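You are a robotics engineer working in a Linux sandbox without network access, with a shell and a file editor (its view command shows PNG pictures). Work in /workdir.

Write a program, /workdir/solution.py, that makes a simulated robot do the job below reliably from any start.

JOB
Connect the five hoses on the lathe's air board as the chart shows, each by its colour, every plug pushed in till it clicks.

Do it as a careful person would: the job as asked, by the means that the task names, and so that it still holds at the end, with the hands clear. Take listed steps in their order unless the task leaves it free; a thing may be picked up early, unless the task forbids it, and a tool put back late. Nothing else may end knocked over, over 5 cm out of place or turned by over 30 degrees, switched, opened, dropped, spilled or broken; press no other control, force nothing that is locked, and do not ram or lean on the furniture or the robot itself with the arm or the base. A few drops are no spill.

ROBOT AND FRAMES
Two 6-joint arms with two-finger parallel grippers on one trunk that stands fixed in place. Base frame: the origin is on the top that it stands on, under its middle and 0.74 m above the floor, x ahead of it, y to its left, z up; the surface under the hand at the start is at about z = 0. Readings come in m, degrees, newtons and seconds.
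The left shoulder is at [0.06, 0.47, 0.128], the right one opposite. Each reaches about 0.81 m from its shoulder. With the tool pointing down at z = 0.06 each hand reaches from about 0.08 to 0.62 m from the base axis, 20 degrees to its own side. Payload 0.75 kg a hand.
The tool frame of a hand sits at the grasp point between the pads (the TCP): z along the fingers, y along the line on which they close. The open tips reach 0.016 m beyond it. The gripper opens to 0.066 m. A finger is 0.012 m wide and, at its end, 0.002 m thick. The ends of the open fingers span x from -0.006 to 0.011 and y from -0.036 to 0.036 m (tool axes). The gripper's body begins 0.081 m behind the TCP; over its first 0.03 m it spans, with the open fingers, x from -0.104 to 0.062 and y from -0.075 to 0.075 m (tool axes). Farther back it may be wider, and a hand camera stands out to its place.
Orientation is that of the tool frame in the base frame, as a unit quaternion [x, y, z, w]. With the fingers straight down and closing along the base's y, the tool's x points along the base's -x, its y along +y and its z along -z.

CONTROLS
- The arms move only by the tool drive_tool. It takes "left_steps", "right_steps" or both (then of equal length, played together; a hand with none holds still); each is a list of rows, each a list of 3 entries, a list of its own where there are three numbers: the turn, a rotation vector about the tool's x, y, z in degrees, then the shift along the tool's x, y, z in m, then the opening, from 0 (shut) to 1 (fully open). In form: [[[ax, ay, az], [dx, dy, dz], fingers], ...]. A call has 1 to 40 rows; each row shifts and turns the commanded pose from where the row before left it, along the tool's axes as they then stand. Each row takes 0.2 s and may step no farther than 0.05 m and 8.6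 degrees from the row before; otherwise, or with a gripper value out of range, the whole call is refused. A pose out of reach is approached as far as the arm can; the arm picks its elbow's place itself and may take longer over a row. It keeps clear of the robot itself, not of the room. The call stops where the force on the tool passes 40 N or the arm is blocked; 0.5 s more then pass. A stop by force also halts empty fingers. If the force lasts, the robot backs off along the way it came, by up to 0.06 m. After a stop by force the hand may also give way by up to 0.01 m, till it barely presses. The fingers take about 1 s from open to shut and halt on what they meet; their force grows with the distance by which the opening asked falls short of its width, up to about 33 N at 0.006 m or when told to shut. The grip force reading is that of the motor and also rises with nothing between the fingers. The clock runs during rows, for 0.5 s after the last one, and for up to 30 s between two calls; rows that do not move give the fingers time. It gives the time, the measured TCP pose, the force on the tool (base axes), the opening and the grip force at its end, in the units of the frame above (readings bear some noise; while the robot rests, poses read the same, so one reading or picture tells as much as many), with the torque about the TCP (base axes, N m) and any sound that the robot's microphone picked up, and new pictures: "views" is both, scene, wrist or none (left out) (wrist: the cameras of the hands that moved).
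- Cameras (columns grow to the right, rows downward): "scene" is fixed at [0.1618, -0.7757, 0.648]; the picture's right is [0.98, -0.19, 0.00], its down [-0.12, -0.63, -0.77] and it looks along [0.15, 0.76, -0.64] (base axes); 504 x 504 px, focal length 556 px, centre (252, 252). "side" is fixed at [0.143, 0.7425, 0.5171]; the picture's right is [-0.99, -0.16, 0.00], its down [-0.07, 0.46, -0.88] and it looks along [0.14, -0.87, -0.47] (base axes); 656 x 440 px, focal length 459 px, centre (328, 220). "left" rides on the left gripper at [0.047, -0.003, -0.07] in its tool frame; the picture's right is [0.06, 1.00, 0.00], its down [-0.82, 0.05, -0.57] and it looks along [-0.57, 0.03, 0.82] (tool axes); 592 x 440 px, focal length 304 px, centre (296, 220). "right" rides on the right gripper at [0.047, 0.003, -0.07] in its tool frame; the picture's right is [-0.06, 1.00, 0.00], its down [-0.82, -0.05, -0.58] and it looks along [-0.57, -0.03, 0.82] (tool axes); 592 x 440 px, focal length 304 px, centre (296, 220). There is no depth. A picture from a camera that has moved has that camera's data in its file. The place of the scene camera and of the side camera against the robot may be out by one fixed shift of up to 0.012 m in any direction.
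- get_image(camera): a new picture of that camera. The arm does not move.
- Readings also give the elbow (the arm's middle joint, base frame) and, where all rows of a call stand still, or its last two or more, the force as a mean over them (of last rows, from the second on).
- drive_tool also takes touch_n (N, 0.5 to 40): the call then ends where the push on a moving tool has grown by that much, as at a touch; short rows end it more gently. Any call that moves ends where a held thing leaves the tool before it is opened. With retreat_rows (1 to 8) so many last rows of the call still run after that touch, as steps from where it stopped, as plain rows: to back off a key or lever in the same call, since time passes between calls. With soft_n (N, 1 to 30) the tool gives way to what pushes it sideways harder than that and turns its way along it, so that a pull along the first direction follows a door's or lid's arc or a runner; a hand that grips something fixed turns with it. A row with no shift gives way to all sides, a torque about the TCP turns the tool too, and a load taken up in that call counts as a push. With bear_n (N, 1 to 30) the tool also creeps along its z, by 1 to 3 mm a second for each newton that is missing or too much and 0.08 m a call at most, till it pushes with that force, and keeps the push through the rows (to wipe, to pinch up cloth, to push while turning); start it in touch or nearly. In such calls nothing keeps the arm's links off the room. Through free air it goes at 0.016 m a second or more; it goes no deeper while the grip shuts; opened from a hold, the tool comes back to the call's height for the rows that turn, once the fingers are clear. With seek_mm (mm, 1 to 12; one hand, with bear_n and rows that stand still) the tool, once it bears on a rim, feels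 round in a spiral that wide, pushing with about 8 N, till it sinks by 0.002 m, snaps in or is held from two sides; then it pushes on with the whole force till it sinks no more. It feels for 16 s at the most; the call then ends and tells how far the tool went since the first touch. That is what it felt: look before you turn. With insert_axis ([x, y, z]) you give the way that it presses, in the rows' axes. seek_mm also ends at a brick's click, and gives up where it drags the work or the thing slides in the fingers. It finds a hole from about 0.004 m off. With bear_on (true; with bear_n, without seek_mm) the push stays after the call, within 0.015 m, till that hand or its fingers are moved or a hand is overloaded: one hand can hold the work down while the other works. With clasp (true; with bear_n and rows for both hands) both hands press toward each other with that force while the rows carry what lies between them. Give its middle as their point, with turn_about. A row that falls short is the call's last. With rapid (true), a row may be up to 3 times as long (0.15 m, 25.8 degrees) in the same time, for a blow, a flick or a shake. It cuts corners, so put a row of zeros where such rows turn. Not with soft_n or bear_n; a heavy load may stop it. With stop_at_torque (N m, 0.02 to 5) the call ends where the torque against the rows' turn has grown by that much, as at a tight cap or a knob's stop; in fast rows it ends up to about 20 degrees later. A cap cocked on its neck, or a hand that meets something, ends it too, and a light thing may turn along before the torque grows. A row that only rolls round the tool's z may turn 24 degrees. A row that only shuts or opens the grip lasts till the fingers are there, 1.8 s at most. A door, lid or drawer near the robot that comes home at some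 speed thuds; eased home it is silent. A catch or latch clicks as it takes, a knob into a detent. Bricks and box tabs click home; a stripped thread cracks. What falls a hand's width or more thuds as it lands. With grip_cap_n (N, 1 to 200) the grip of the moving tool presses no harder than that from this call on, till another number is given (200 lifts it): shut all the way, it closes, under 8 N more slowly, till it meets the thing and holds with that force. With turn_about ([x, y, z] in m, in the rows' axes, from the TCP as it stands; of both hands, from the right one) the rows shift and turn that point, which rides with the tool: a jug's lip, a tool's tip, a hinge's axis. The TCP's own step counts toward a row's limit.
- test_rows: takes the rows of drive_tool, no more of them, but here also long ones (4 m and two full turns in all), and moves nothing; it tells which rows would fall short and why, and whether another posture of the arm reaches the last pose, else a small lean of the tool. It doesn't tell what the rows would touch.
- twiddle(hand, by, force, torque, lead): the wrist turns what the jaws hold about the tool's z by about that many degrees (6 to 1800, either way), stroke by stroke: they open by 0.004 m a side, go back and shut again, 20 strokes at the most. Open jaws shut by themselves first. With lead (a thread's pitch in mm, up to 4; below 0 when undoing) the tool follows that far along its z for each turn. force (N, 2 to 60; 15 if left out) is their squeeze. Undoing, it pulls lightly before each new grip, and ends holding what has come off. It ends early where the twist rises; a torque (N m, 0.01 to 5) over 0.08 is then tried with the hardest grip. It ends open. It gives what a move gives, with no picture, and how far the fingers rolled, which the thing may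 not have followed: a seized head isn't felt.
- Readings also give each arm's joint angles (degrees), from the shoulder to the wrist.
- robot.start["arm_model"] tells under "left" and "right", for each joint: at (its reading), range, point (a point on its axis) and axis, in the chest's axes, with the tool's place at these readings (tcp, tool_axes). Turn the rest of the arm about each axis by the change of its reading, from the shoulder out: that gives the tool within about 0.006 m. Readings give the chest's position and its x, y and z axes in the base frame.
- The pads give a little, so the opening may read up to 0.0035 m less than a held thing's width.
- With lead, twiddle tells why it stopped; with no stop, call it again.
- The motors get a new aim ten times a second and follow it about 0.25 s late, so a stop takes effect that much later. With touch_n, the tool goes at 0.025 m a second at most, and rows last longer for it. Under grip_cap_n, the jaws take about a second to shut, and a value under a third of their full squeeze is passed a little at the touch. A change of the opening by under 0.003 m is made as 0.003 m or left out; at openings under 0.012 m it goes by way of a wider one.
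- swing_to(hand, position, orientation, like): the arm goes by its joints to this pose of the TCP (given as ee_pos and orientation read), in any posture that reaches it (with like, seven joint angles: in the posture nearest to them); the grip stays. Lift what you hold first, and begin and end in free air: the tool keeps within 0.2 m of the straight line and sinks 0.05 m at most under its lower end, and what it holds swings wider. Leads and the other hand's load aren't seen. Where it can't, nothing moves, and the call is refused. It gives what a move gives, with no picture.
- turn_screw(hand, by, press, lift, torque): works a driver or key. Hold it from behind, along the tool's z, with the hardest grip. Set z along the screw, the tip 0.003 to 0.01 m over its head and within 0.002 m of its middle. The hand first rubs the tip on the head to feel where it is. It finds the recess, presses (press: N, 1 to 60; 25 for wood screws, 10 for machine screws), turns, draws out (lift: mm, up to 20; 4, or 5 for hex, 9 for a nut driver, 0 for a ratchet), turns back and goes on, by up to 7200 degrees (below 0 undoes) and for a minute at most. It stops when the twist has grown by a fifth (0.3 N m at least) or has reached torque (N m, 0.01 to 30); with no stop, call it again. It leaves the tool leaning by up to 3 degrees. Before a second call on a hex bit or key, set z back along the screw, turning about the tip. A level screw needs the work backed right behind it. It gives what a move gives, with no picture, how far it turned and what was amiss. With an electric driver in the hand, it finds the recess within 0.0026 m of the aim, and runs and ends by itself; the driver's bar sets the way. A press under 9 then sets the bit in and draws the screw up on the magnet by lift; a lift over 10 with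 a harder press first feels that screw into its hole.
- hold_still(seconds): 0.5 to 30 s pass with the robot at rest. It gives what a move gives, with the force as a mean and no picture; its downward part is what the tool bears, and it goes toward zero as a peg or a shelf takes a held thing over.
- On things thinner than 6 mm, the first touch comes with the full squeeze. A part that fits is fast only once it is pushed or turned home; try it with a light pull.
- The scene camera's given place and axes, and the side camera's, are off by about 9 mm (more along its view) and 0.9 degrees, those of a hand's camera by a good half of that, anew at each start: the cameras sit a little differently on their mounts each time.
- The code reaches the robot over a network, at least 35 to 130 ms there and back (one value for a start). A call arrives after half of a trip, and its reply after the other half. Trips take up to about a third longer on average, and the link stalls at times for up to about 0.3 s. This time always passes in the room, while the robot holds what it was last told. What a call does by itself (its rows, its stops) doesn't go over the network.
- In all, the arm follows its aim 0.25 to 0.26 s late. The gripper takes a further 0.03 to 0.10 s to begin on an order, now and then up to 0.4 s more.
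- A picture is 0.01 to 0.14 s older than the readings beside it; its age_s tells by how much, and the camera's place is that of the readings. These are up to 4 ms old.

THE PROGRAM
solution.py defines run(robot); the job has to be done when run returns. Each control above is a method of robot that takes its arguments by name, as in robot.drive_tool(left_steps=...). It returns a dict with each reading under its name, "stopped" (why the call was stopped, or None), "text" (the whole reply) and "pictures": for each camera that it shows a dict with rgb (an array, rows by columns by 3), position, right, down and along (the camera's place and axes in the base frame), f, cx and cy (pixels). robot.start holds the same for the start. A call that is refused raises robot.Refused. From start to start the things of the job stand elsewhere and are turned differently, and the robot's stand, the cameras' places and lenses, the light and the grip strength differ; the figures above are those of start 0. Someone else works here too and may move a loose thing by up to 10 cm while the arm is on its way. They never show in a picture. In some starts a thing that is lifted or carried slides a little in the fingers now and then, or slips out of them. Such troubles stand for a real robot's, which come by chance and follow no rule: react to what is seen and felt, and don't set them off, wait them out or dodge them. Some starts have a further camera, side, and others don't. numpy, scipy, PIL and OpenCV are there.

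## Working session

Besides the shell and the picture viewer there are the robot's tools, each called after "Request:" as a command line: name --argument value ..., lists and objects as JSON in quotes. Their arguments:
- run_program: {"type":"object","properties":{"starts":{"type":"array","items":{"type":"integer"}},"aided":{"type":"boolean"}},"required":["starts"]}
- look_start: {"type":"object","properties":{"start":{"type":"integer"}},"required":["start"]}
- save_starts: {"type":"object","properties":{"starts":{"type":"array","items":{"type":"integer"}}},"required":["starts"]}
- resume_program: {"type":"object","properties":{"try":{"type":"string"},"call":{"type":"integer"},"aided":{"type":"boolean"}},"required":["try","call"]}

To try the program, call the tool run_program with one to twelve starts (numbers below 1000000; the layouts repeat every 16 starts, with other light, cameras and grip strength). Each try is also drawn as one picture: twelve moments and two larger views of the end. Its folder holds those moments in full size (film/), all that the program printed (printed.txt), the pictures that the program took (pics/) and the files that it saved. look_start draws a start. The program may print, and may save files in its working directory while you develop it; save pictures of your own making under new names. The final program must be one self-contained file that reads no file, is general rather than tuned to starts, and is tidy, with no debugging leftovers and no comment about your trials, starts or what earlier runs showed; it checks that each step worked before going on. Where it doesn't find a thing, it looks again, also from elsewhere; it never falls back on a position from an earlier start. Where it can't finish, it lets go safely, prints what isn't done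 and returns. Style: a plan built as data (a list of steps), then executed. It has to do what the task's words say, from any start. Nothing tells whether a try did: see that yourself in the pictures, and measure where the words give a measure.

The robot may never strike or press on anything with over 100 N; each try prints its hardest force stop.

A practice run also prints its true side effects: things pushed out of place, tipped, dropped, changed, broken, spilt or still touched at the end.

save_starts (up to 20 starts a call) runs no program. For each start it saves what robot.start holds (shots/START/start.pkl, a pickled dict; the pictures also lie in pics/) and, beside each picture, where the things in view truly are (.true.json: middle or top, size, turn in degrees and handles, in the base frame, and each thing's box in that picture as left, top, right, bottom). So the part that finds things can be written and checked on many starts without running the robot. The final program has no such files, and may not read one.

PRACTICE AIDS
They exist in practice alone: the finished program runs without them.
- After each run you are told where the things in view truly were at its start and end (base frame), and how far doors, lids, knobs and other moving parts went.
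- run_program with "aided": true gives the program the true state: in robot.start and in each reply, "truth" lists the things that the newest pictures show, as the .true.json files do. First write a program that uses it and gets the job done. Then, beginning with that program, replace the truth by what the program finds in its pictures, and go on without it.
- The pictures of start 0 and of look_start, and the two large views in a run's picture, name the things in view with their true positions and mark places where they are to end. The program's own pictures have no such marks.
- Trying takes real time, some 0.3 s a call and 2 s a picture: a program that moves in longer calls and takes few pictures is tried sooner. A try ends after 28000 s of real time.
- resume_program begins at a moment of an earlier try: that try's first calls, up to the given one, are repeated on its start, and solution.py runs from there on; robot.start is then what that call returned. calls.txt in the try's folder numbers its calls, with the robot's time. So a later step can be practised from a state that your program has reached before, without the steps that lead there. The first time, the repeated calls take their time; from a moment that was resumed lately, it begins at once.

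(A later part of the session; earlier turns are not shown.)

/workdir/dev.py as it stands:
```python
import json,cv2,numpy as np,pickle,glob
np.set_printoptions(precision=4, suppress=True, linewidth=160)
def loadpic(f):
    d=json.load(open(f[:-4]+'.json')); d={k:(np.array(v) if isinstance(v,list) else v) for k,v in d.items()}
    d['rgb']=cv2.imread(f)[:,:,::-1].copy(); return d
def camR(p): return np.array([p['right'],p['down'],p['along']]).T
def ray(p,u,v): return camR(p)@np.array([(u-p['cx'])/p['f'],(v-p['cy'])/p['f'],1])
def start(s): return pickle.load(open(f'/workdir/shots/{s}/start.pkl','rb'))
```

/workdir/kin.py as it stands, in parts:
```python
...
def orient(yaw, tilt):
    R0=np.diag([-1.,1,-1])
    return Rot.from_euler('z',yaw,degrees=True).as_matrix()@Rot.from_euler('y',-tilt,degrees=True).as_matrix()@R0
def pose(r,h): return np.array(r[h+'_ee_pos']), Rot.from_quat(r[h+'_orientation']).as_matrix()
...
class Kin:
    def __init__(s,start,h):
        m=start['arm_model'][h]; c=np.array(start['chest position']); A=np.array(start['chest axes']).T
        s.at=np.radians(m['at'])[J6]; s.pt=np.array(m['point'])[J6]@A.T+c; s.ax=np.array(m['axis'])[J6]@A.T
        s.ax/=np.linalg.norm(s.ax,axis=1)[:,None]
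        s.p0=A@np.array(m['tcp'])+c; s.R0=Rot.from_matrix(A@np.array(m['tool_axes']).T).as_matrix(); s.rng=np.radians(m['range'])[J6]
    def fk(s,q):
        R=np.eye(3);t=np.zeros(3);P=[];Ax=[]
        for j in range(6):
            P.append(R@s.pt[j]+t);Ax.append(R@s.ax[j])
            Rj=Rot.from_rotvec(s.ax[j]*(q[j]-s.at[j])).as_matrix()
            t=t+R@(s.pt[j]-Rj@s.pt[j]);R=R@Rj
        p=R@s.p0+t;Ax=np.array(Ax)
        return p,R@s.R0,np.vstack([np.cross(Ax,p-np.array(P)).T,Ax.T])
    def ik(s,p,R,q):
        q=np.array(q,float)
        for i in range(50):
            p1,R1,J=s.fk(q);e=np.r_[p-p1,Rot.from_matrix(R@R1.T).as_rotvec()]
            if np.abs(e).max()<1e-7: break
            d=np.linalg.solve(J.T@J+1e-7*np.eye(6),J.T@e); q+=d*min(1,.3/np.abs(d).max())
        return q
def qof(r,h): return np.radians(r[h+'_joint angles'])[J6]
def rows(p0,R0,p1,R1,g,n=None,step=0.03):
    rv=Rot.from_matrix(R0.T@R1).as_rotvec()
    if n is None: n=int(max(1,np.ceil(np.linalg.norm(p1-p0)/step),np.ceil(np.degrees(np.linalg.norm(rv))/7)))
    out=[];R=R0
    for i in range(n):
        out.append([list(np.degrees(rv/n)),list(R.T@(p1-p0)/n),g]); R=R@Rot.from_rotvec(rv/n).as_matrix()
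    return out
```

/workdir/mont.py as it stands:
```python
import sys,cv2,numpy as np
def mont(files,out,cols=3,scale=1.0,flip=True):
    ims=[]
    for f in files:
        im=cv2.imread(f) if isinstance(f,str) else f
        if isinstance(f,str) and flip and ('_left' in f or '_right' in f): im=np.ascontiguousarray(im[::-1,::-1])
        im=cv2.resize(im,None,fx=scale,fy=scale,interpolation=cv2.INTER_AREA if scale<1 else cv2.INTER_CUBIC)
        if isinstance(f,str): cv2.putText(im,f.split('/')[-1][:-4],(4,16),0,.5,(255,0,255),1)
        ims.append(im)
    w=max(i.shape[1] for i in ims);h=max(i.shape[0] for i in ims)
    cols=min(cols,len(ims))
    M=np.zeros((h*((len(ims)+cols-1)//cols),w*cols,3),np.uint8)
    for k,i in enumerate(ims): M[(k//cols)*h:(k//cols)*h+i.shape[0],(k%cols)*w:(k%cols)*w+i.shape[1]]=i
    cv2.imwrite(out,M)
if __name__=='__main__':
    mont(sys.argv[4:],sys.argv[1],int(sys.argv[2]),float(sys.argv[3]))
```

```bash
cd /workdir; cat > ank.py <<'E'
from kin import *
import pickle
from dev import start
K=Kin(start(0),'left');h='left'
L=pickle.load(open('runs/006_start0/log.pkl','rb'))[:16]
p0,R0=pose(L[0],h)
for i,r in enumerate(L):
    q=K.ik(*pose(r,h),qof(r,h)); c=K.ik(p0+[0.0012*i,0,0],R0,q)
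    tau=K.fk(q)[2].T@np.r_[r[h+'_mean force'],r[h+'_torque']]
    print(i,np.degrees(c-q).round(2),tau.round(2),r[h+'_torque'])
am,L=pickle.load(open(f'runs/005_start0/log.pkl','rb'))
for c,r in L[1:23]:
    q=K.ik(*pose(r,h),qof(r,h));cc=K.ik(*c[h],q)
    tau=K.fk(q)[2].T@np.r_[r.get(h+'_mean force',r[h+'_force']),r[h+'_torque']]
    print(np.degrees(cc-q).round(2),tau.round(2),r.get(h+'_mean force'),r[h+'_force'],r[h+'_torque'])
E
python3 ank.py
```

```text
0 [0. 0. 0. 0. 0. 0.] [-0.76  0.99  4.    0.35  2.89  0.  ] [0.08, -0.06, 0.04]
1 [-0.03  0.11 -0.16 -0.15  0.11 -0.  ] [-0.75  0.99  4.22  0.44  2.97  0.04] [-0.08, -0.09, 0.01]
2 [-0.02  0.2  -0.35 -0.15  0.25 -0.28] [-0.54  0.47  4.68  0.53  3.45  0.05] [-0.2, -0.17, -0.04]
3 [-0.12  0.27 -0.48 -0.12  0.27 -0.4 ] [-0.6   0.59  5.1   0.56  3.78  0.06] [-0.15, -0.19, 0.0]
4 [-0.24  0.24 -0.43 -0.09  0.19 -0.63] [0.17 0.13 4.59 0.7  3.61 0.11] [-0.04, -0.16, 0.1]
5 [-0.28  0.22 -0.31 -0.33 -0.12 -0.5 ] [0.25 0.51 5.52 0.89 4.12 0.11] [-0.17, -0.19, 0.04]
6 [-0.33  0.3  -0.47 -0.3  -0.06 -0.59] [0.16 0.27 5.79 0.89 4.46 0.14] [-0.17, -0.23, 0.08]
7 [-0.41  0.24 -0.29 -0.5  -0.4  -0.61] [0.35 0.46 6.45 1.04 4.93 0.16] [-0.16, -0.23, 0.1]
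8 [-0.34  0.2  -0.24 -0.5  -0.44 -0.18] [0.53 0.45 5.22 0.93 4.2  0.1 ] [0.2, 0.02, 0.2]
9 [-0.41  0.36 -0.52 -0.49 -0.27 -0.43] [ 0.68 -0.24  4.64  0.8   3.95  0.1 ] [0.15, -0.09, 0.18]
10 [-0.48  0.42 -0.64 -0.57 -0.31 -0.59] [0.76 0.04 6.27 1.06 4.96 0.14] [-0.14, -0.27, 0.09]
11 [-0.56  0.47 -0.72 -0.66 -0.37 -0.75] [0.85 0.01 6.68 1.2  5.3  0.16] [-0.16, -0.22, 0.1]
12 [-0.64  0.42 -0.67 -0.75 -0.53 -0.63] [ 1.32 -0.06  6.95  1.38  5.6   0.12] [-0.07, -0.13, 0.1]
13 [-0.74  0.43 -0.67 -0.81 -0.73 -0.68] [ 1.74 -0.68  5.92  1.32  5.1   0.16] [0.03, -0.12, 0.19]
14 [-0.8   0.4  -0.56 -0.99 -1.04 -0.71] [ 1.73 -0.33  7.8   1.58  6.44  0.16] [-0.09, -0.2, 0.14]
15 [-0.87  0.47 -0.66 -1.11 -1.08 -0.74] [ 1.94 -0.36  8.39  1.78  6.98  0.24] [-0.08, -0.17, 0.23]
[-0.   -0.16 -0.   -0.33 -0.16  0.17] [-0.95  1.15  3.05  0.4   1.76  0.01] None [-3.5, 9.5, -2.3] [-0.24, -0.04, -0.12]
[ 0.05 -0.75  0.17  0.04  0.13 -0.34] [ 0.67 -0.31 -2.71 -0.41 -1.86 -0.02] [4.14, -9.6, 0.25] [3.9, -10.7, 1.5] [0.18, -0.02, 0.07]
[-0.37  0.19  0.41  0.58 -0.38 -0.23] [ 0.47 -1.7  -2.36 -0.35 -0.84 -0.02] None [1.8, -5.5, 3.5] [0.34, 0.03, 0.11]
[-0.15  0.42  0.08 -0.26 -0.31  0.05] [-0.48  0.17  2.39  0.37  2.02  0.06] [-4.08, 7.72, 1.16] [-3.1, 6.6, 1.5] [0.27, 0.13, 0.2]
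[-0.2   0.22 -0.35 -0.24  0.35 -0.14] [-0.62  1.21  3.4   0.58  1.87 -0.  ] None [-4.8, 10.1, -1.8] [-0.29, 0.0, -0.14]
[ 0.03 -1.64 -0.22  0.19 -0.13 -0.07] [-0.1   2.64  1.44  0.2  -0.13 -0.05] [0.64, -0.29, -5.34] [0.4, 0.7, -6.0] [-0.13, -0.13, -0.11]
[ 0.08  0.54  0.6  -0.22  0.11  0.1 ] [-0.44 -1.97 -1.64 -0.42 -0.56  0.02] None [1.7, -0.8, 3.2] [-0.27, -0.01, -0.1]
[-0.06 -0.19  0.56  0.22 -0.56 -0.25] [ 0.3  -1.36 -2.08 -0.29 -0.79  0.05] [1.93, -5.18, 2.63] [2.6, -4.6, 2.7] [0.32, 0.02, 0.18]
[-0.18  0.52  0.57 -0.3   0.11 -0.23] [-0.35 -1.46 -1.09 -0.22 -0.39  0.07] None [0.9, 0.0, 2.2] [-0.32, -0.04, -0.05]
[-0.18 -0.14 -0.37 -0.4   0.41 -0.  ] [-0.67  1.57  2.97  0.64  1.39  0.08] [-3.52, 7.97, -2.88] [-3.8, 7.6, -2.6] [-0.35, 0.05, -0.09]
[ 0.01 -1.08  0.64  0.24 -0.68 -0.07] [ 0.58 -1.01 -3.64 -0.56 -2.15 -0.02] None [5.4, -11.4, 1.2] [0.3, 0.0, 0.11]
[ 0.04 -0.77 -0.33 -0.13  0.19  0.1 ] [-0.64  2.05  2.32  0.4   0.69 -0.01] [-1.06, 4.8, -4.13] [-2.5, 5.2, -4.6] [-0.31, 0.03, -0.15]
[-0.28  0.36 -0.22  0.34 -0.45  0.06] [-1.08  1.27  3.81  0.15  2.67 -0.05] None [-4.3, 11.2, -1.0] [0.3, -0.02, 0.07]
[ 0.03 -1.66  0.57 -0.06 -0.22 -0.14] [ 1.24  0.2  -3.44 -0.19 -2.78  0.05] [5.18, -13.52, -1.58] [5.5, -13.0, -1.7] [-0.02, 0.06, 0.05]
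[-0.16 -0.52 -0.61  0.74 -0.24 -0.52] [-0.56  1.68  2.25  0.17  1.25  0.02] None [-1.4, 4.3, -2.3] [0.28, 0.03, 0.13]
[-0.12 -1.25 -0.21 -0.38 -0.09 -0.14] [0.2  2.44 1.78 0.54 0.08 0.05] [-1.05, 1.4, -5.19] [0.7, 0.0, -5.6] [-0.32, -0.03, -0.08]
[-0.16 -1.55  0.42 -0.19 -0.51  0.35] [ 1.22 -0.11 -3.74 -0.14 -2.66  0.04] None [5.3, -14.2, -0.7] [0.22, 0.15, 0.14]
[-0.02  0.05  0.19 -0.05  0.09 -0.15] [-0.09 -0.53 -1.14 -0.16 -0.85  0.03] [1.92, -2.27, 0.22] [1.9, -2.9, 0.7] [-0.32, 0.01, -0.13]
[ 0.21 -0.4   0.06  0.11  0.12  0.05] [-0.58  1.35  1.68  0.11  0.5   0.  ] None [-0.7, 4.0, -2.9] [-0.28, -0.12, -0.12]
[-0.1  -0.76 -0.22 -0.08 -0.09  0.32] [ 0.18  1.24  0.72  0.29  0.17 -0.  ] [-0.23, -0.69, -1.95] [0.6, -3.5, -1.6] [0.22, 0.15, 0.1]
[-0.3   0.65  0.24  0.05  0.08 -0.43] [-0.2  -1.27 -0.26 -0.15  0.2  -0.01] None [-0.7, 2.3, 2.3] [-0.23, -0.05, -0.12]
[ 0.02  0.03 -0.06 -0.1  -0.12 -0.1 ] [-1.1   1.27  3.14  0.41  1.99  0.06] [-2.97, 9.03, -1.48] [-1.7, 3.0, -0.2] [0.04, 0.14, 0.09]
```

```bash
cd /workdir; cat > solution.py <<'E'
import sys,pickle; sys.path.insert(0,'/workdir')
from kin import *
def run(robot):
    r=robot.start; log=[]
    cmd={h:pose(r,h) for h in('left','right')}
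    def go(T,g=1,**k):
        nonlocal r
        T={h:(np.array(v[0]),v[1]) for h,v in T.items()}
        n=max(len(rows(*cmd[h],*T[h],1)) for h in T)
        a={h+'_steps':rows(*cmd[h],*T[h],g,n=n)+[[[0,0,0],[0,0,0],g]] for h in T}
        r=robot.drive_tool(**a,views='wrist',**k); cmd.update(T); log.append((dict(cmd),r))
        if r['stopped'] or 'reach' in r['text']: print(len(log),r['text'][-300:])
    go({'left':([0.25,0.2,0.22],orient(0,-30)),'right':([0.25,-0.25,0.22],orient(0,-30))})
    for yl,yr in((0.22,-0.33),(0.15,-0.25),(0.08,-0.17)):
        go({'left':([0.25,yl,0.12],orient(0,35)),'right':([0.25,yr,0.12],orient(0,35))})
        go({'left':([0.35,yl,0.10],orient(0,30)),'right':([0.35,yr,0.10],orient(0,30))})
        go({'left':([0.36,yl,0.17],orient(0,0)),'right':([0.36,yr,0.17],orient(0,0))})
    go({'left':([0.33,0.28,0.13],orient(-35,25)),'right':([0.33,-0.4,0.13],orient(35,25))})
    go({'right':([0.2,-0.06,0.14],orient(0,40))})
    go({'right':([0.33,-0.06,0.12],orient(0,25))})
    go({'right':([0.3,-0.3,0.2],orient(0,0))})
    go({'left':([0.2,0.0,0.14],orient(0,40))})
    go({'left':([0.33,-0.02,0.12],orient(0,25))})
    go({'left':([0.25,0.1,0.25],orient(-90,55)),'right':([0.25,-0.15,0.2],orient(0,0))})
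    go({'left':([0.25,0.1,0.25],orient(-90,55)),'right':([0.25,-0.15,0.2],orient(-90,0))})
    go({'left':([0.25,0.1,0.25],orient(-90,55)),'right':([0.25,-0.15,0.2],orient(-90,0))},g=.45)
    pickle.dump((robot.start,log),open('log.pkl','wb'))
E
```

```text
(no output)
```

Request:
run_program --starts '[10]' --aided true

```text
start 10: the program ran to its end; ended at 43 s after 19 calls; force stops 0; side effects: none; picture: runs/010_start10/film.png
truly, at the start (base frame, m): blue hose middle [0.132, 0.081, 0.004]; blue hose plug middle [0.153, 0.25, 0.007], turned -134.0 degrees; blue hose plug middle [0.11, -0.089, 0.007], turned -121.0 degrees; yellow hose middle [0.197, 0.072, 0.005]; yellow hose plug middle [0.204, 0.243, 0.007], turned -3.0 degrees; yellow hose plug middle [0.198, -0.099, 0.008], turned 171.0 degrees; white hose middle [0.397, -0.098, 0.004]; white hose plug middle [0.4, 0.073, 0.007], turned -125.0 degrees; white hose plug middle [0.394, -0.269, 0.007], turned -123.0 degrees; red hose middle [0.168, -0.165, 0.004]; red hose plug middle [0.217, -0.001, 0.008], turned -23.0 degrees; red hose plug middle [0.123, -0.33, 0.007], turned 165.0 degrees; green hose middle [0.244, -0.259, 0.004]; green hose plug middle [0.3, -0.098, 0.007], turned -143.0 degrees; green hose plug middle [0.188, -0.421, 0.007], turned -141.0 degrees; g clamp middle [0.65, 0.4, 0.013], turned -105.0 degrees
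truly, at the end (base frame, m): blue hose middle [0.132, 0.081, 0.004]; blue hose plug middle [0.153, 0.25, 0.007], turned -134.0 degrees; blue hose plug middle [0.11, -0.089, 0.007], turned -121.0 degrees; yellow hose middle [0.197, 0.072, 0.005]; yellow hose plug middle [0.204, 0.243, 0.007], turned -3.0 degrees; yellow hose plug middle [0.198, -0.099, 0.008], turned 171.0 degrees; white hose middle [0.397, -0.098, 0.004]; white hose plug middle [0.4, 0.073, 0.007], turned -125.0 degrees; white hose plug middle [0.394, -0.269, 0.007], turned -123.0 degrees; red hose middle [0.168, -0.165, 0.004]; red hose plug middle [0.217, -0.001, 0.008], turned -23.0 degrees; red hose plug middle [0.123, -0.33, 0.007], turned 165.0 degrees; green hose middle [0.244, -0.259, 0.004]; green hose plug middle [0.3, -0.098, 0.007], turned -143.0 degrees; green hose plug middle [0.188, -0.421, 0.007], turned -141.0 degrees; hose chart middle [0.644, -0.06, 0.193], turned -90.0 degrees
```

```bash
cd /workdir; cat > viewlog.py <<'E'
import pickle,cv2,numpy as np
from mont import mont
def up(p): return np.ascontiguousarray(p['rgb'][::-1,::-1,::-1])
E
python3 - <<'E'
from viewlog import *
st,L=pickle.load(open('runs/010_start10/log.pkl','rb'))
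P=lambda i,h:up(L[i][1]['pictures'][h])
g=lambda im:(255*(im/255.)**.55).astype(np.uint8)
mont([g(P(16,'left')),g(P(17,'left')),g(P(18,'left')),P(0,'left'),P(0,'right'),P(12,'right')],'v/a.png',3)
E
```

```text
(no output)
```

View /workdir/v/a.png

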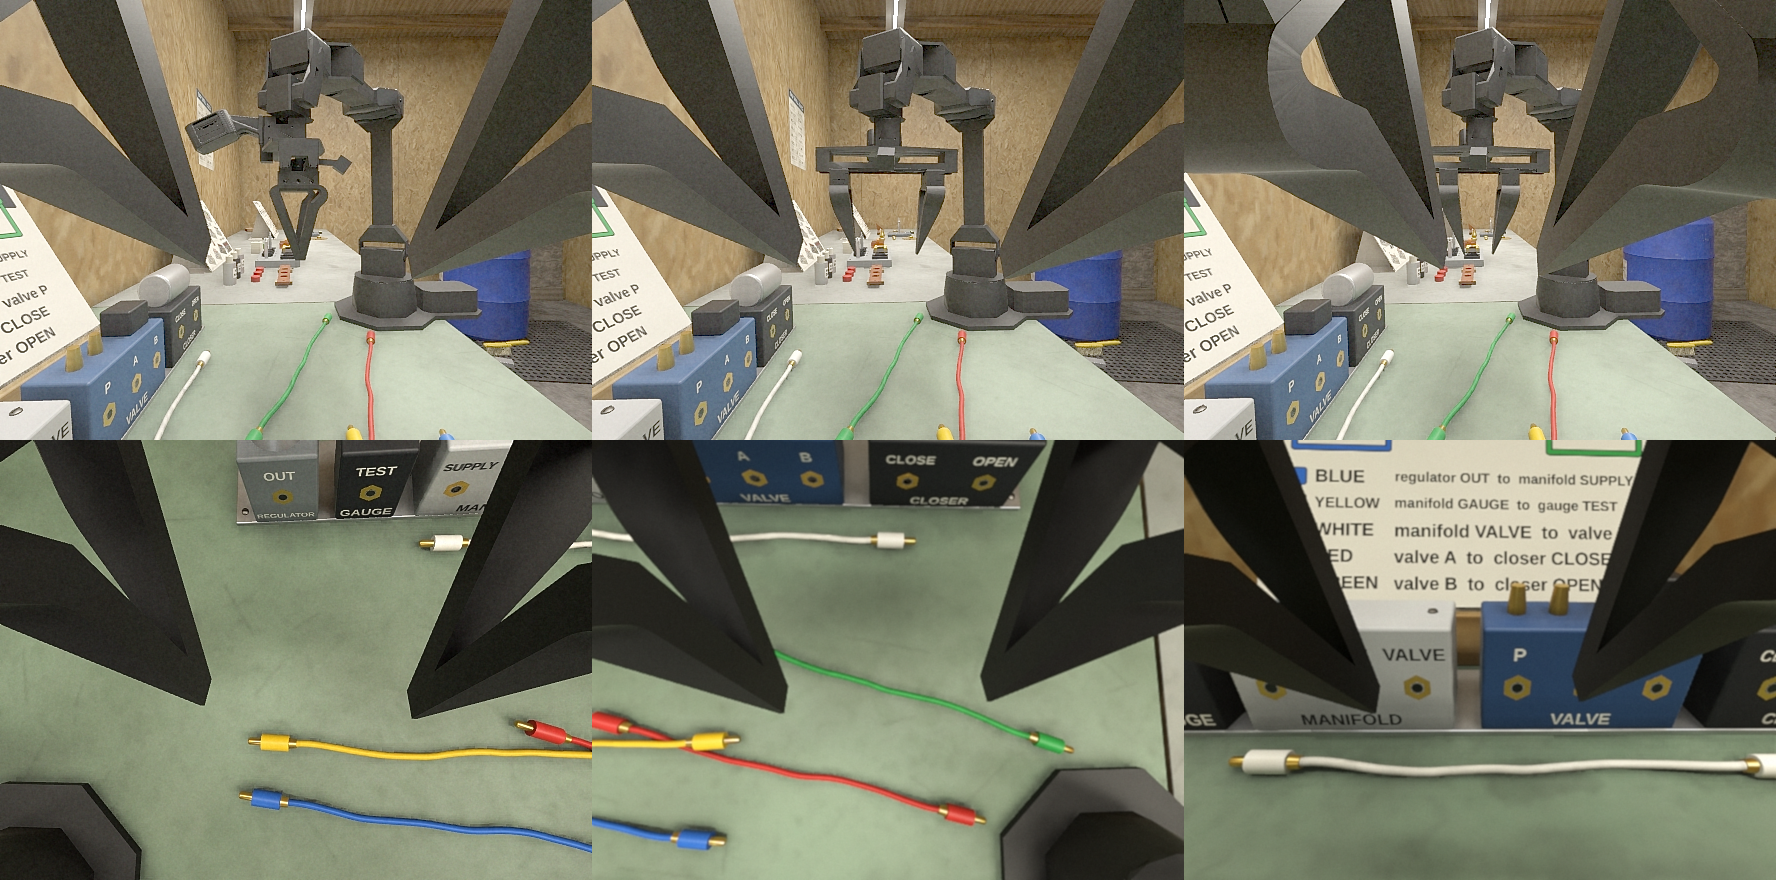

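```bash
cd /workdir; python3 - <<'E'
from viewlog import *
from dev import *
from kin import *
st,L=pickle.load(open('runs/010_start10/log.pkl','rb'))
def ortho(p,o,ax,ay,xr,yr,s):
    X,Y=np.meshgrid(np.arange(*xr,1/s),np.arange(*yr,1/s))
    P=(o+X[...,None]*ax+Y[...,None]*ay-p['position'])@camR(p)
    im=cv2.remap(p['rgb'][:,:,::-1],(P[...,0]/P[...,2]*p['f']+p['cx']-.5).astype('f'),(P[...,1]/P[...,2]*p['f']+p['cy']-.5).astype('f'),cv2.INTER_CUBIC)
    im=(255*(im/255.)**.55).astype(np.uint8)
    for x in np.arange(np.ceil(xr[0]/.02)*.02,xr[1],.02):
        cv2.line(im,(int((x-xr[0])*s),0),(int((x-xr[0])*s),2000),(255,0,255),1);cv2.putText(im,'%d'%round(x*1000),(int((x-xr[0])*s),12),0,.4,(0,0,255))
    for y in np.arange(np.ceil(yr[0]/.02)*.02,yr[1],.02):
        cv2.line(im,(0,int((y-yr[0])*s)),(2000,int((y-yr[0])*s)),(255,0,255),1);cv2.putText(im,'%d'%round(y*1000),(0,int((y-yr[0])*s)),0,.4,(0,0,255))
    return im
o=[]
for i,a in((16,0),(17,1)):
    r=L[i][1];p,R=pose(r,'right')
    o.append(ortho(r['pictures']['left'],p,R[:,a],R[:,2],(-.13,.1),(-.25,.03),2500))
mont(o,'v/a.png',2)
E
```

```text
(no output)
```

View /workdir/v/a.png

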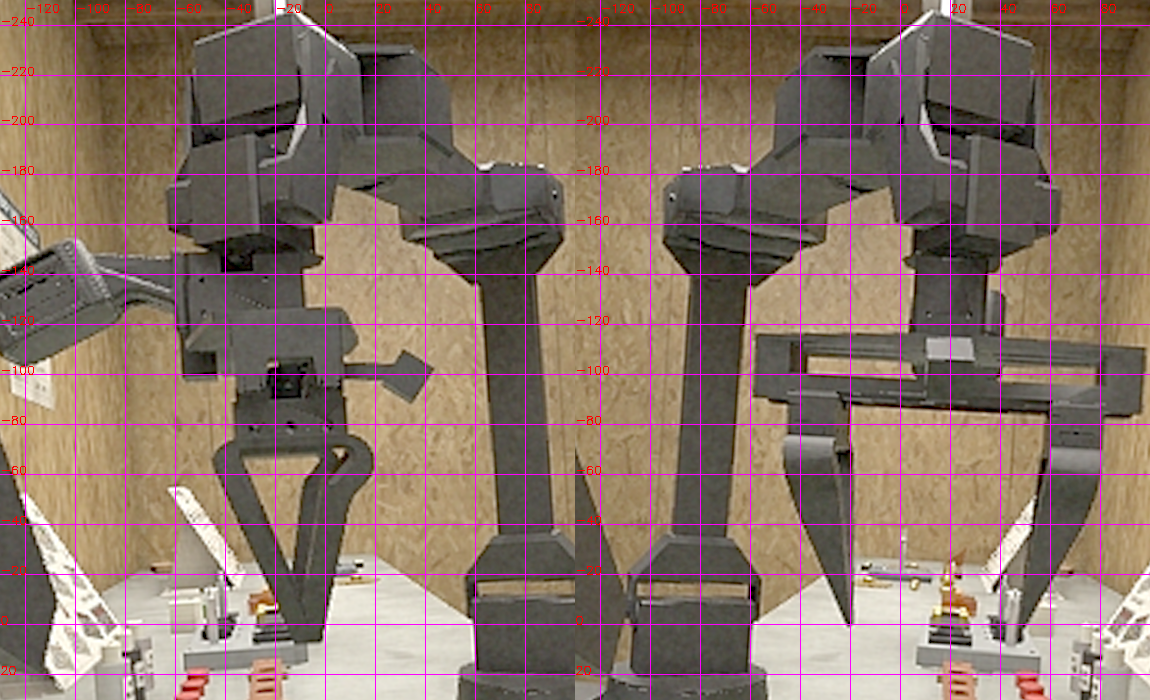

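```bash
cd /workdir; cat > cal1.py <<'E'
from dev import *
from kin import Rot
from scipy.optimize import least_squares
Y0=np.array([.23,.15,.075,.025,-.025,-.09,-.135,-.18,-.265,-.33])
def ports(p):
    im=cv2.GaussianBlur(p['rgb'].astype('f'),(0,0),.7)
    yl=(np.minimum(im[...,0],im[...,1]*1.15)-im[...,2])/(im.max(2)+12)
    m=((yl>.3)&(im[...,0]>.92*im[...,1])).astype(np.uint8)
    cs,hi=cv2.findContours(m,cv2.RETR_CCOMP,cv2.CHAIN_APPROX_NONE);out=[]
    for c,h in zip(cs,hi[0]):
        if h[3]<0 or len(c)<10: continue
        o=cs[h[3]];a,A=cv2.contourArea(c),cv2.contourArea(o)
        if not .1<a/A<.5 or A/cv2.contourArea(cv2.convexHull(o))<.9: continue
        m1,m2=cv2.moments(c),cv2.moments(o)
        c1=np.array([m1['m10'],m1['m01']])/a;c2=np.array([m2['m10'],m2['m01']])/A
        if np.linalg.norm(c1-c2)<.05*A**.5: out.append((c1+c2)/2+.5)
    return out
def proj(p,P,x=np.zeros(6)):
    R=Rot.from_rotvec(x[3:]).as_matrix()@camR(p);c=(P-p['position']-x[:3])@R
    return c[...,:2]/c[...,2:]*p['f']+[p['cx'],p['cy']]
if __name__=='__main__':
    F=[f for d in('002_start0','005_start0','005_start3','005_start21','010_start10','006_start0') for f in sorted(glob.glob(f'runs/{d}/pics/*t.png'))]
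    D=[]
    for f in F:
        p=loadpic(f);o=[]
        for u in ports(p):
            r=ray(p,*u)
            if r[0]<.1: continue
            P=p['position']+r*(.43-p['position'][0])/r[0];k=np.argmin(abs(Y0-P[1]))
            if abs(Y0[k]-P[1])<.022 and abs(P[2]-.046)<.03: o.append((k,u))
        if len(o)>=2: D.append((f,p,o))
    print(len(D),[len(d[2]) for d in D])
    def res(v):
        Y=v[:10];X=v[10:20];Z=v[20:30];R=[(Y[3]-.0245)/1e-4*np.ones(1),(X-.43)/.0003,(Z-.046)/.0003]
        for i,(f,p,o) in enumerate(D):
            x=v[30+6*i:36+6*i];k=[a for a,b in o]
            R+=[(proj(p,np.c_[X[k],Y[k],Z[k]],x)-[b for a,b in o]).ravel()/.2,x[:3]/.008,x[3:]/.05]
        return np.concatenate(R)
    s=least_squares(res,np.r_[Y0,np.full(10,.43),np.full(10,.046),np.zeros(6*len(D))],loss='soft_l1',x_scale='jac')
    print(s.x[:30].reshape(3,10),np.diff(s.x[:10]))
    X=s.x[30:].reshape(-1,6)
    for (f,p,o),x in list(zip(D,X))[::4]:
        k=[a for a,b in o];print(f[5:],k,(x[:3]*1000).round(1),np.degrees(x[3:]).round(1),np.abs(proj(p,np.c_[s.x[10:20][k],s.x[k],s.x[20:30][k]],x)-[b for a,b in o]).max().round(2))
    pickle.dump([(f,x,o) for (f,p,o),x in zip(D,X)],open('cal1.pkl','wb'))
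E
time python3 cal1.py
```

```text
96 [2, 3, 2, 2, 2, 4, 2, 3, 2, 2, 2, 2, 3, 2, 3, 2, 3, 2, 2, 2, 2, 2, 2, 3, 3, 2, 2, 2, 3, 2, 4, 2, 3, 2, 3, 2, 3, 2, 3, 2, 3, 2, 2, 3, 3, 2, 4, 2, 3, 3, 2, 4, 2, 2, 2, 3, 2, 3, 2, 3, 2, 2, 2, 3, 3, 3, 3, 3, 2, 3, 2, 2, 2, 2, 3, 2, 3, 3, 2, 2, 4, 4, 3, 4, 2, 3, 5, 3, 4, 4, 2, 2, 2, 2, 4, 2]
[[ 0.2291  0.1489  0.0744  0.0245 -0.0252 -0.0948 -0.1446 -0.1945 -0.2794 -0.3498]
 [ 0.43    0.43    0.4301  0.43    0.4299  0.4298  0.43    0.43    0.43    0.43  ]
 [ 0.046   0.046   0.046   0.046   0.046   0.0461  0.046   0.046   0.0461  0.0461]] [-0.0803 -0.0745 -0.0498 -0.0497 -0.0696 -0.0498 -0.0499 -0.0849 -0.0704]
002_start0/pics/000_right.png [np.int64(7), np.int64(6)] [ 6.3 -1.9 -8.4] [-3.3 -0.9 -1.3] 0.03
002_start0/pics/014_right.png [np.int64(7), np.int64(8)] [12.4 -1.  -1.4] [-2.1 -0.1  0. ] 0.0
005_start0/pics/001_right.png [np.int64(9), np.int64(8)] [ 9.1 -3.4 -4. ] [-2.7  0.2  0.1] 0.01
005_start0/pics/012_left.png [np.int64(2), np.int64(3), np.int64(4)] [ 5.7  1.9 -5.4] [-0.3  1.   1.3] 0.02
005_start0/pics/021_left.png [np.int64(2), np.int64(3), np.int64(4)] [ 6.   1.1 -5.6] [-0.1  1.   1.4] 0.01
005_start0/pics/028_right.png [np.int64(6), np.int64(5)] [12.7 -3.8 -3.3] [-2.2 -0.2 -0.1] 0.01
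005_start0/pics/044_right.png [np.int64(4), np.int64(5), np.int64(6)] [12.3 -3.4 -2.6] [-2.2 -0.2 -0.2] 0.04
005_start3/pics/001_left.png [np.int64(2), np.int64(3), np.int64(4)] [ 6.  -7.4 -4.4] [-0.5  0.4 -1.7] 0.02
005_start3/pics/007_left.png [np.int64(4), np.int64(3), np.int64(2)] [ 5.6 -7.5 -4.7] [-0.3  0.7 -1.5] 0.02
005_start3/pics/016_left.png [np.int64(2), np.int64(3), np.int64(4)] [ 5.6 -6.1 -4. ] [-0.6  0.5 -1.9] 0.02
005_start3/pics/026_left.png [np.int64(2), np.int64(3), np.int64(4)] [ 5.5 -5.5 -4.3] [-0.6  0.7 -2. ] 0.0
005_start3/pics/034_right.png [np.int64(5), np.int64(6), np.int64(7)] [ 1.8 -7.  -2.2] [-0.6  0.5 -1. ] 0.01
005_start3/pics/054_right.png [np.int64(7), np.int64(6), np.int64(5)] [ 3.1 -5.9 -2.4] [-0.9  0.4 -1.5] 0.03
005_start21/pics/002_right.png [np.int64(9), np.int64(8)] [-8.8 -2.9 -2.1] [ 2.3  2.8 -5.6] 0.01
005_start21/pics/012_right.png [np.int64(9), np.int64(8)] [-8.1 -2.3 -2.3] [ 2.3  3.  -5.7] 0.01
005_start21/pics/021_right.png [np.int64(9), np.int64(8)] [-9.  -3.2 -2.4] [ 2.4  3.  -6. ] 0.01
005_start21/pics/030_right.png [np.int64(7), np.int64(6), np.int64(5)] [-3.3 -5.  -4.4] [ 0.9  3.2 -5.3] 0.01
005_start21/pics/049_right.png [np.int64(6), np.int64(5)] [-4.1 -5.4 -4.3] [ 0.8  3.1 -5.7] 0.01
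010_start10/pics/002_left.png [np.int64(1), np.int64(0)] [-1.7 -1.8  4. ] [ 2.1 -2.  -3.7] 0.01
010_start10/pics/006_left.png [np.int64(5), np.int64(2), np.int64(1)] [-0.1 -0.9  3.3] [ 2.  -2.2 -3.9] 0.06
010_start10/pics/010_left.png [np.int64(2), np.int64(3), np.int64(0), np.int64(1)] [-1.9 -0.4  4.4] [ 1.9 -2.2 -3.7] 0.1
010_start10/pics/013_left.png [np.int64(3), np.int64(2)] [1.8 1.  1. ] [ 2.4 -1.1 -3. ] 0.01
010_start10/pics/020_left.png [np.int64(5), np.int64(4), np.int64(2), np.int64(3)] [-2.6  0.4  4.1] [ 1.4 -2.6 -3.2] 0.21
010_start10/pics/025_left.png [np.int64(6), np.int64(5)] [2.9 0.8 2.2] [ 2.4 -2.9 -2.4] 0.02
real	3m39.456s
user	4m10.411s
sys	0m0.916s
```

```bash
cd /workdir
python3 - <<'E'
from dev import *
from kin import *
from mont import mont
D=pickle.load(open('cal1.pkl','rb'))
def ortho(p,x,o,ax,ay,xr,yr,s):
    X,Y=np.meshgrid(np.arange(*xr,1/s),np.arange(*yr,1/s))
    P=(o+X[...,None]*ax+Y[...,None]*ay-p['position']-x[:3])@(Rot.from_rotvec(x[3:]).as_matrix()@camR(p))
    im=cv2.remap(p['rgb'][:,:,::-1],(P[...,0]/P[...,2]*p['f']+p['cx']-.5).astype('f'),(P[...,1]/P[...,2]*p['f']+p['cy']-.5).astype('f'),cv2.INTER_CUBIC)
    im=(255*(im/255.)**.6).astype(np.uint8)
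    for x in np.arange(np.ceil(xr[0]/.02)*.02,xr[1],.02):
        cv2.line(im,(int((x-xr[0])*s),0),(int((x-xr[0])*s),2000),(255,0,255),1);cv2.putText(im,'%d'%round(-x*1000),(int((x-xr[0])*s),12),0,.4,(0,0,255))
    for y in np.arange(np.ceil(yr[0]/.02)*.02,yr[1],.02):
        cv2.line(im,(0,int((y-yr[0])*s)),(2000,int((y-yr[0])*s)),(255,0,255),1);cv2.putText(im,'%d'%round(-y*1000),(0,int((y-yr[0])*s)),0,.4,(0,0,255))
    return im
o=[]
for name,yc in(('002_start0/pics/009_left',.17),('002_start0/pics/010_left',.025),('002_start0/pics/012_right',-.145),('005_start0/pics/001_right',-.3)):
    for f,x,_ in D:
        if name in f: o.append(ortho(loadpic(f),x,np.array([.43,0,0]),np.array([0,-1,0]),np.array([0,0,-1]),(-yc-.115,-yc+.115),(-.15,.02),3500))
mont(o,'v/a.png',2)
E
```

```text
(no output)
```

View /workdir/v/a.png

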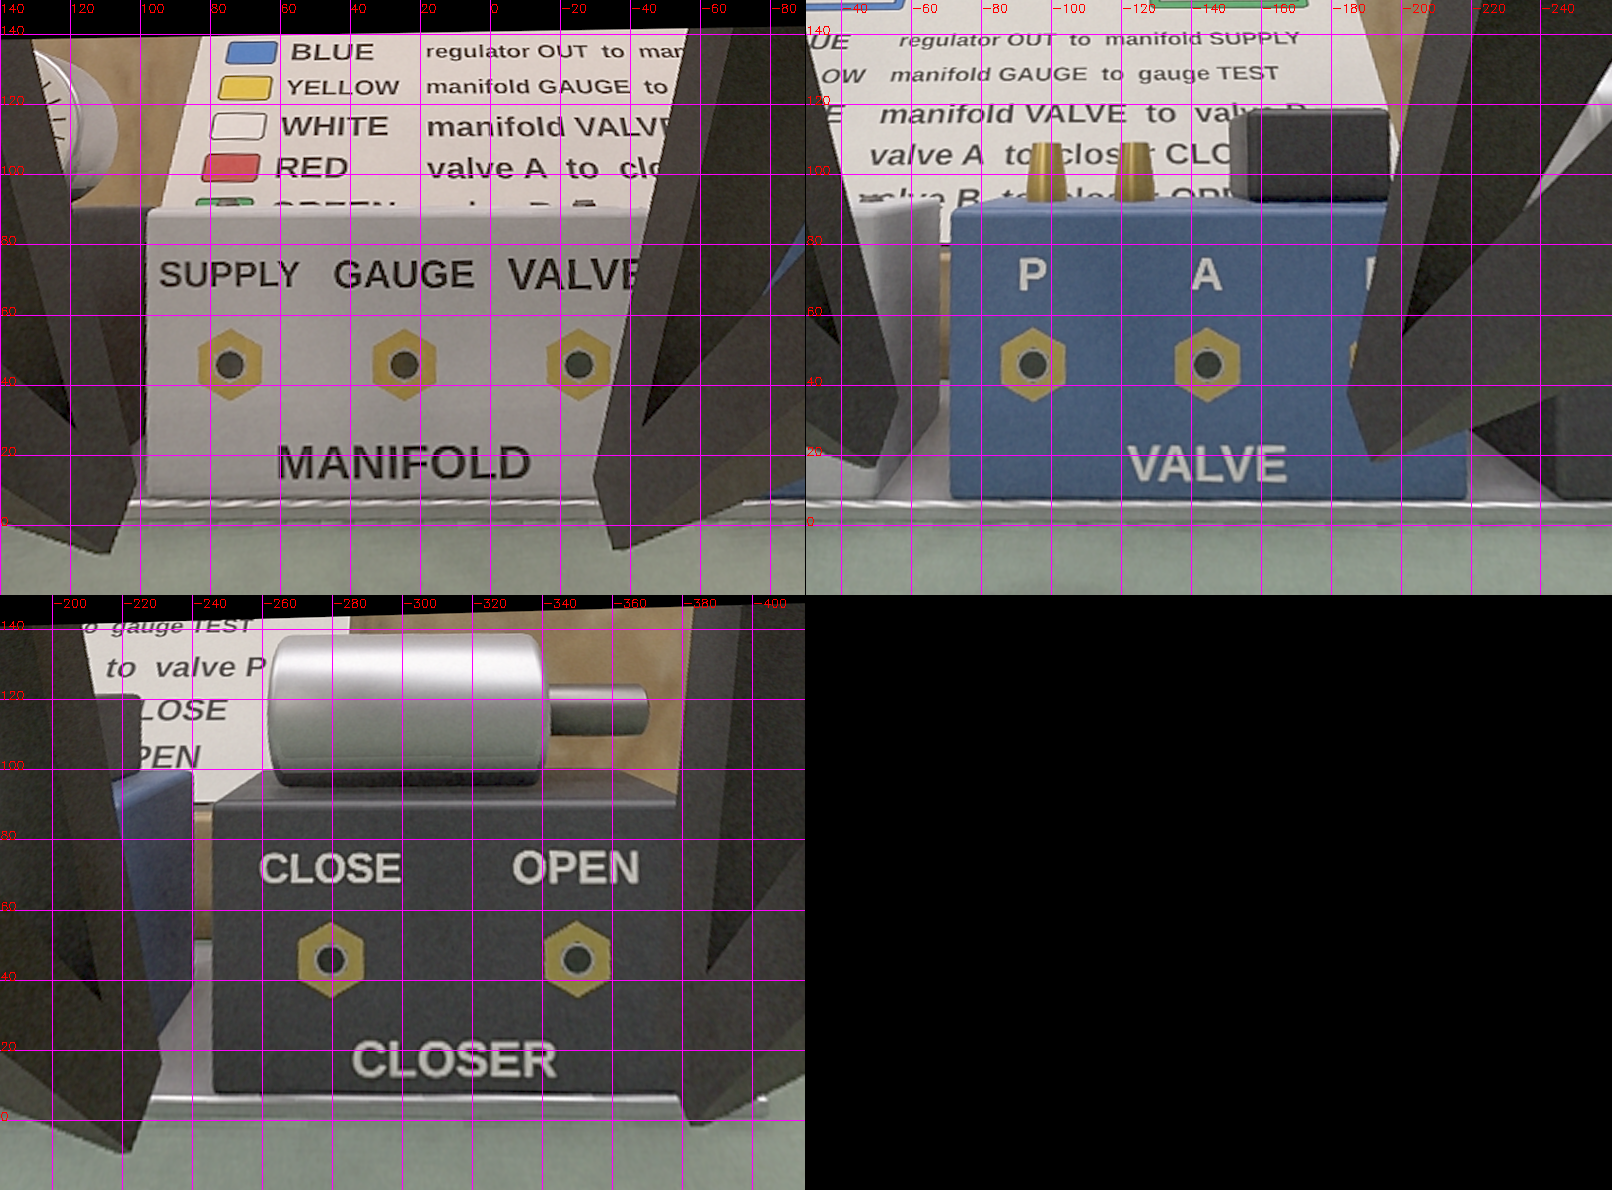

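Request:
save_starts --starts '[16,17,18,19,20,21,22,23,24,25,26,27,28,29,30,31,34,41,50,57]'

```text
shots/16: start.pkl, pics/000_scene.true.json, pics/000_right.true.json, pics/000_left.true.json, pics/000_side.true.json
shots/17: start.pkl, pics/000_scene.true.json, pics/000_right.true.json, pics/000_left.true.json, pics/000_side.true.json
shots/18: start.pkl, pics/000_scene.true.json, pics/000_right.true.json, pics/000_left.true.json, pics/000_side.true.json
shots/19: start.pkl, pics/000_scene.true.json, pics/000_right.true.json, pics/000_left.true.json, pics/000_side.true.json
shots/20: start.pkl, pics/000_scene.true.json, pics/000_right.true.json, pics/000_left.true.json, pics/000_side.true.json
shots/21: start.pkl, pics/000_scene.true.json, pics/000_right.true.json, pics/000_left.true.json, pics/000_side.true.json
shots/22: start.pkl, pics/000_scene.true.json, pics/000_right.true.json, pics/000_left.true.json, pics/000_side.true.json
shots/23: start.pkl, pics/000_scene.true.json, pics/000_right.true.json, pics/000_left.true.json, pics/000_side.true.json
shots/24: start.pkl, pics/000_scene.true.json, pics/000_right.true.json, pics/000_left.true.json, pics/000_side.true.json
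shots/25: start.pkl, pics/000_scene.true.json, pics/000_right.true.json, pics/000_left.true.json, pics/000_side.true.json
shots/26: start.pkl, pics/000_scene.true.json, pics/000_right.true.json, pics/000_left.true.json, pics/000_side.true.json
shots/27: start.pkl, pics/000_scene.true.json, pics/000_right.true.json, pics/000_left.true.json, pics/000_side.true.json
shots/28: start.pkl, pics/000_scene.true.json, pics/000_right.true.json, pics/000_left.true.json, pics/000_side.true.json
shots/29: start.pkl, pics/000_scene.true.json, pics/000_right.true.json, pics/000_left.true.json, pics/000_side.true.json
shots/30: start.pkl, pics/000_scene.true.json, pics/000_right.true.json, pics/000_left.true.json, pics/000_side.true.json
shots/31: start.pkl, pics/000_scene.true.json, pics/000_right.true.json, pics/000_left.true.json, pics/000_side.true.json
shots/34: start.pkl, pics/000_scene.true.json, pics/000_right.true.json, pics/000_left.true.json, pics/000_side.true.json
shots/41: start.pkl, pics/000_scene.true.json, pics/000_right.true.json, pics/000_left.true.json, pics/000_side.true.json
shots/50: start.pkl, pics/000_scene.true.json, pics/000_right.true.json, pics/000_left.true.json, pics/000_side.true.json
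shots/57: start.pkl, pics/000_scene.true.json, pics/000_right.true.json, pics/000_left.true.json, pics/000_side.true.json
```

```bash
cd /workdir; python3 - <<'E'
from mont import mont
import glob
S=[1,2,5,7,8,9,13,14,17,18,20,22,23,25,27,28,30,34,41,50]
mont([f'shots/{s}/pics/000_{"right" if i%2 else "left"}.png' for i,s in enumerate(S)],'v/a.png',5,0.62)
E
```

```text
(no output)
```

View /workdir/v/a.png

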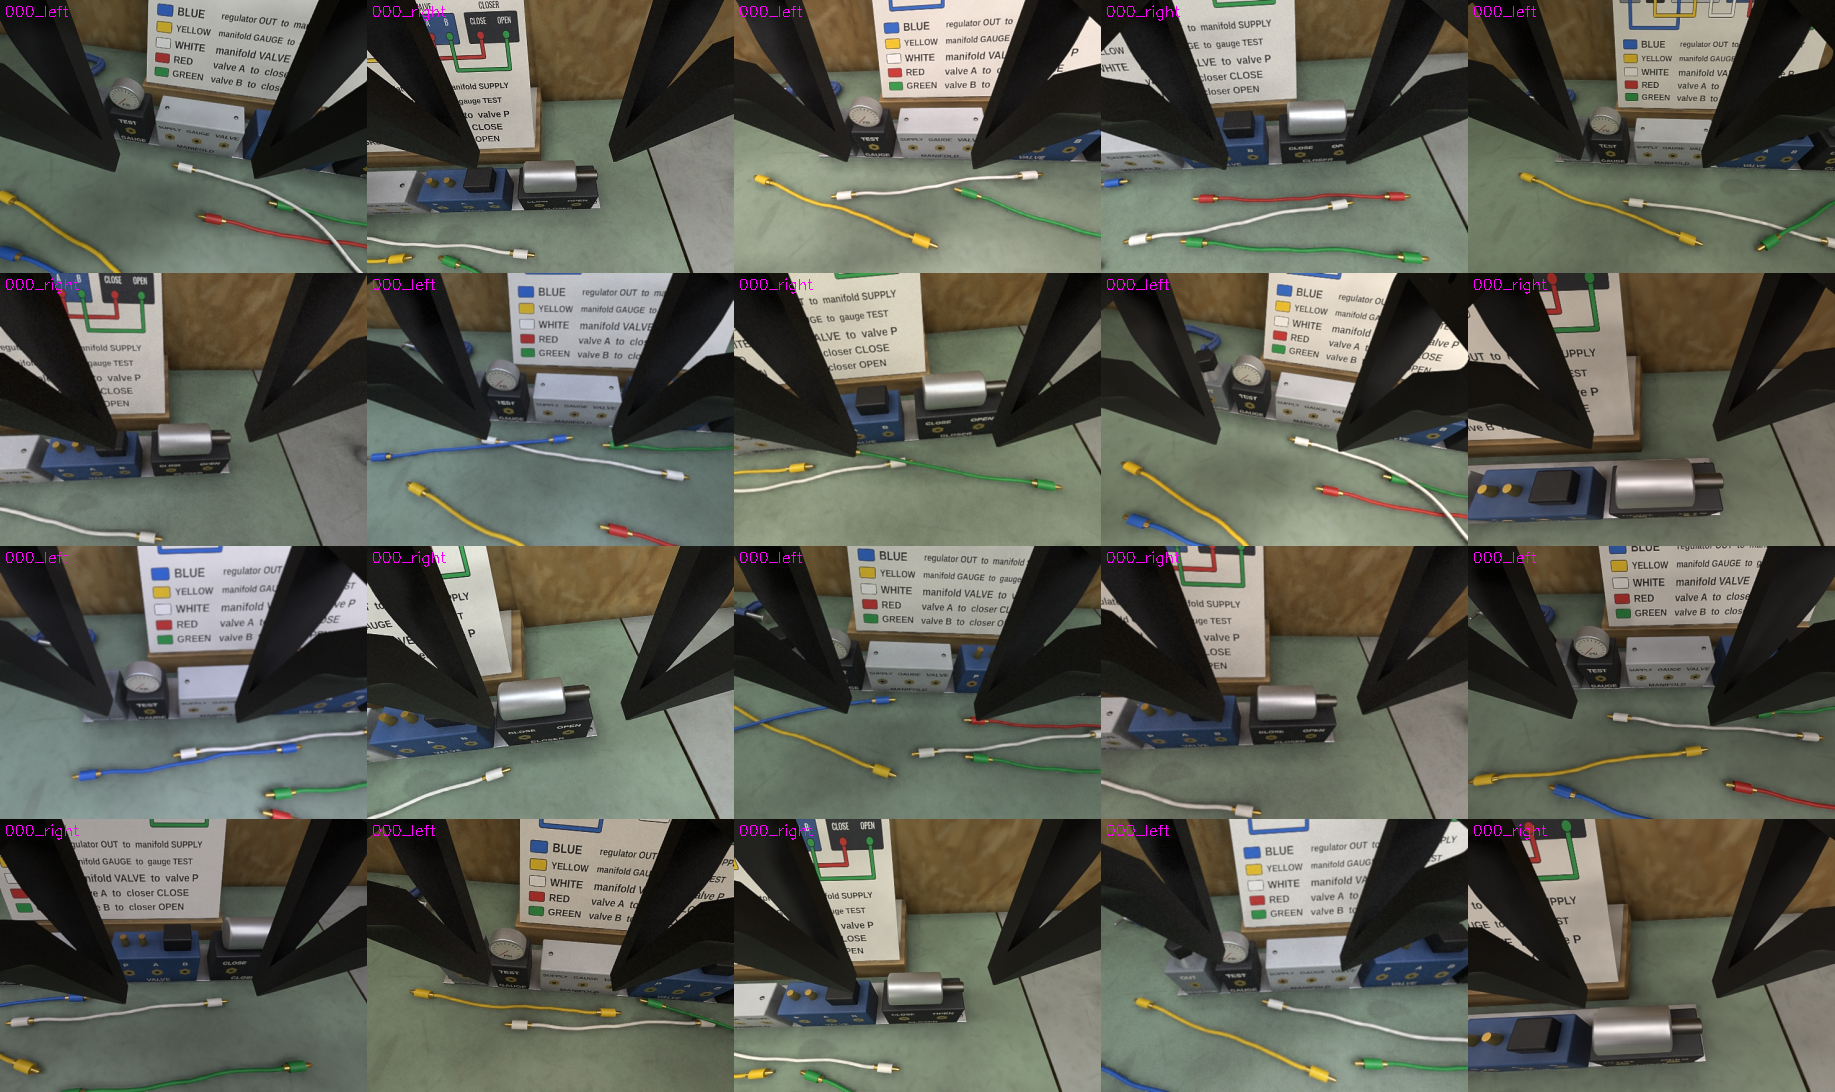

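```bash
cd /workdir; cat > colstat.py <<'E'
from dev import *
import os
from collections import defaultdict
C=defaultdict(list);T=[]
for s in sorted(map(int,os.listdir('shots'))):
    for c in('left','right'):
        im=cv2.GaussianBlur(cv2.imread(f'shots/{s}/pics/000_{c}.png')[:,:,::-1].astype('f'),(0,0),.8)
        px=im[:130,100:490].reshape(-1,3);px=px[(px[:,1]>50)&(px[:,1]>px[:,0])&(px[:,1]>px[:,2])]
        if len(px)<5000: continue
        t=np.median(px,0);T.append(t)
        for o in json.load(open(f'shots/{s}/pics/000_{c}.true.json'))['things']:
            if 'plug' in o['name']:
                l,u,r,b=o['box']
                if min(l,u)<=0 or r>=591 or b>150: continue
                v=im[(u+b)//2,(l+r)//2]
                if v.max()>45: C[o['name']].append(v/t)
T=np.array(T);print('table',np.percentile(T,[0,50,100],axis=0),np.percentile(T/T[:,1:2],[0,10,50,90,100],axis=0))
W=np.median(C['white hose plug'],0);print(W/W[1])
for k,v in C.items():
    v=np.array(v)/(W/W[1]);print(k,len(v),'max',np.percentile(v.max(1),[3,50,97]).round(2));print(np.percentile(v/v.max(1,keepdims=True),[3,50,97],axis=0).round(2).ravel())
E
python3 colstat.py
```

```text
Traceback (most recent call last):
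  File "/workdir/colstat.py", line 13, in <module>
    l,u,r,b=o['box']
            ~^^^^^^^
KeyError: 'box'
```

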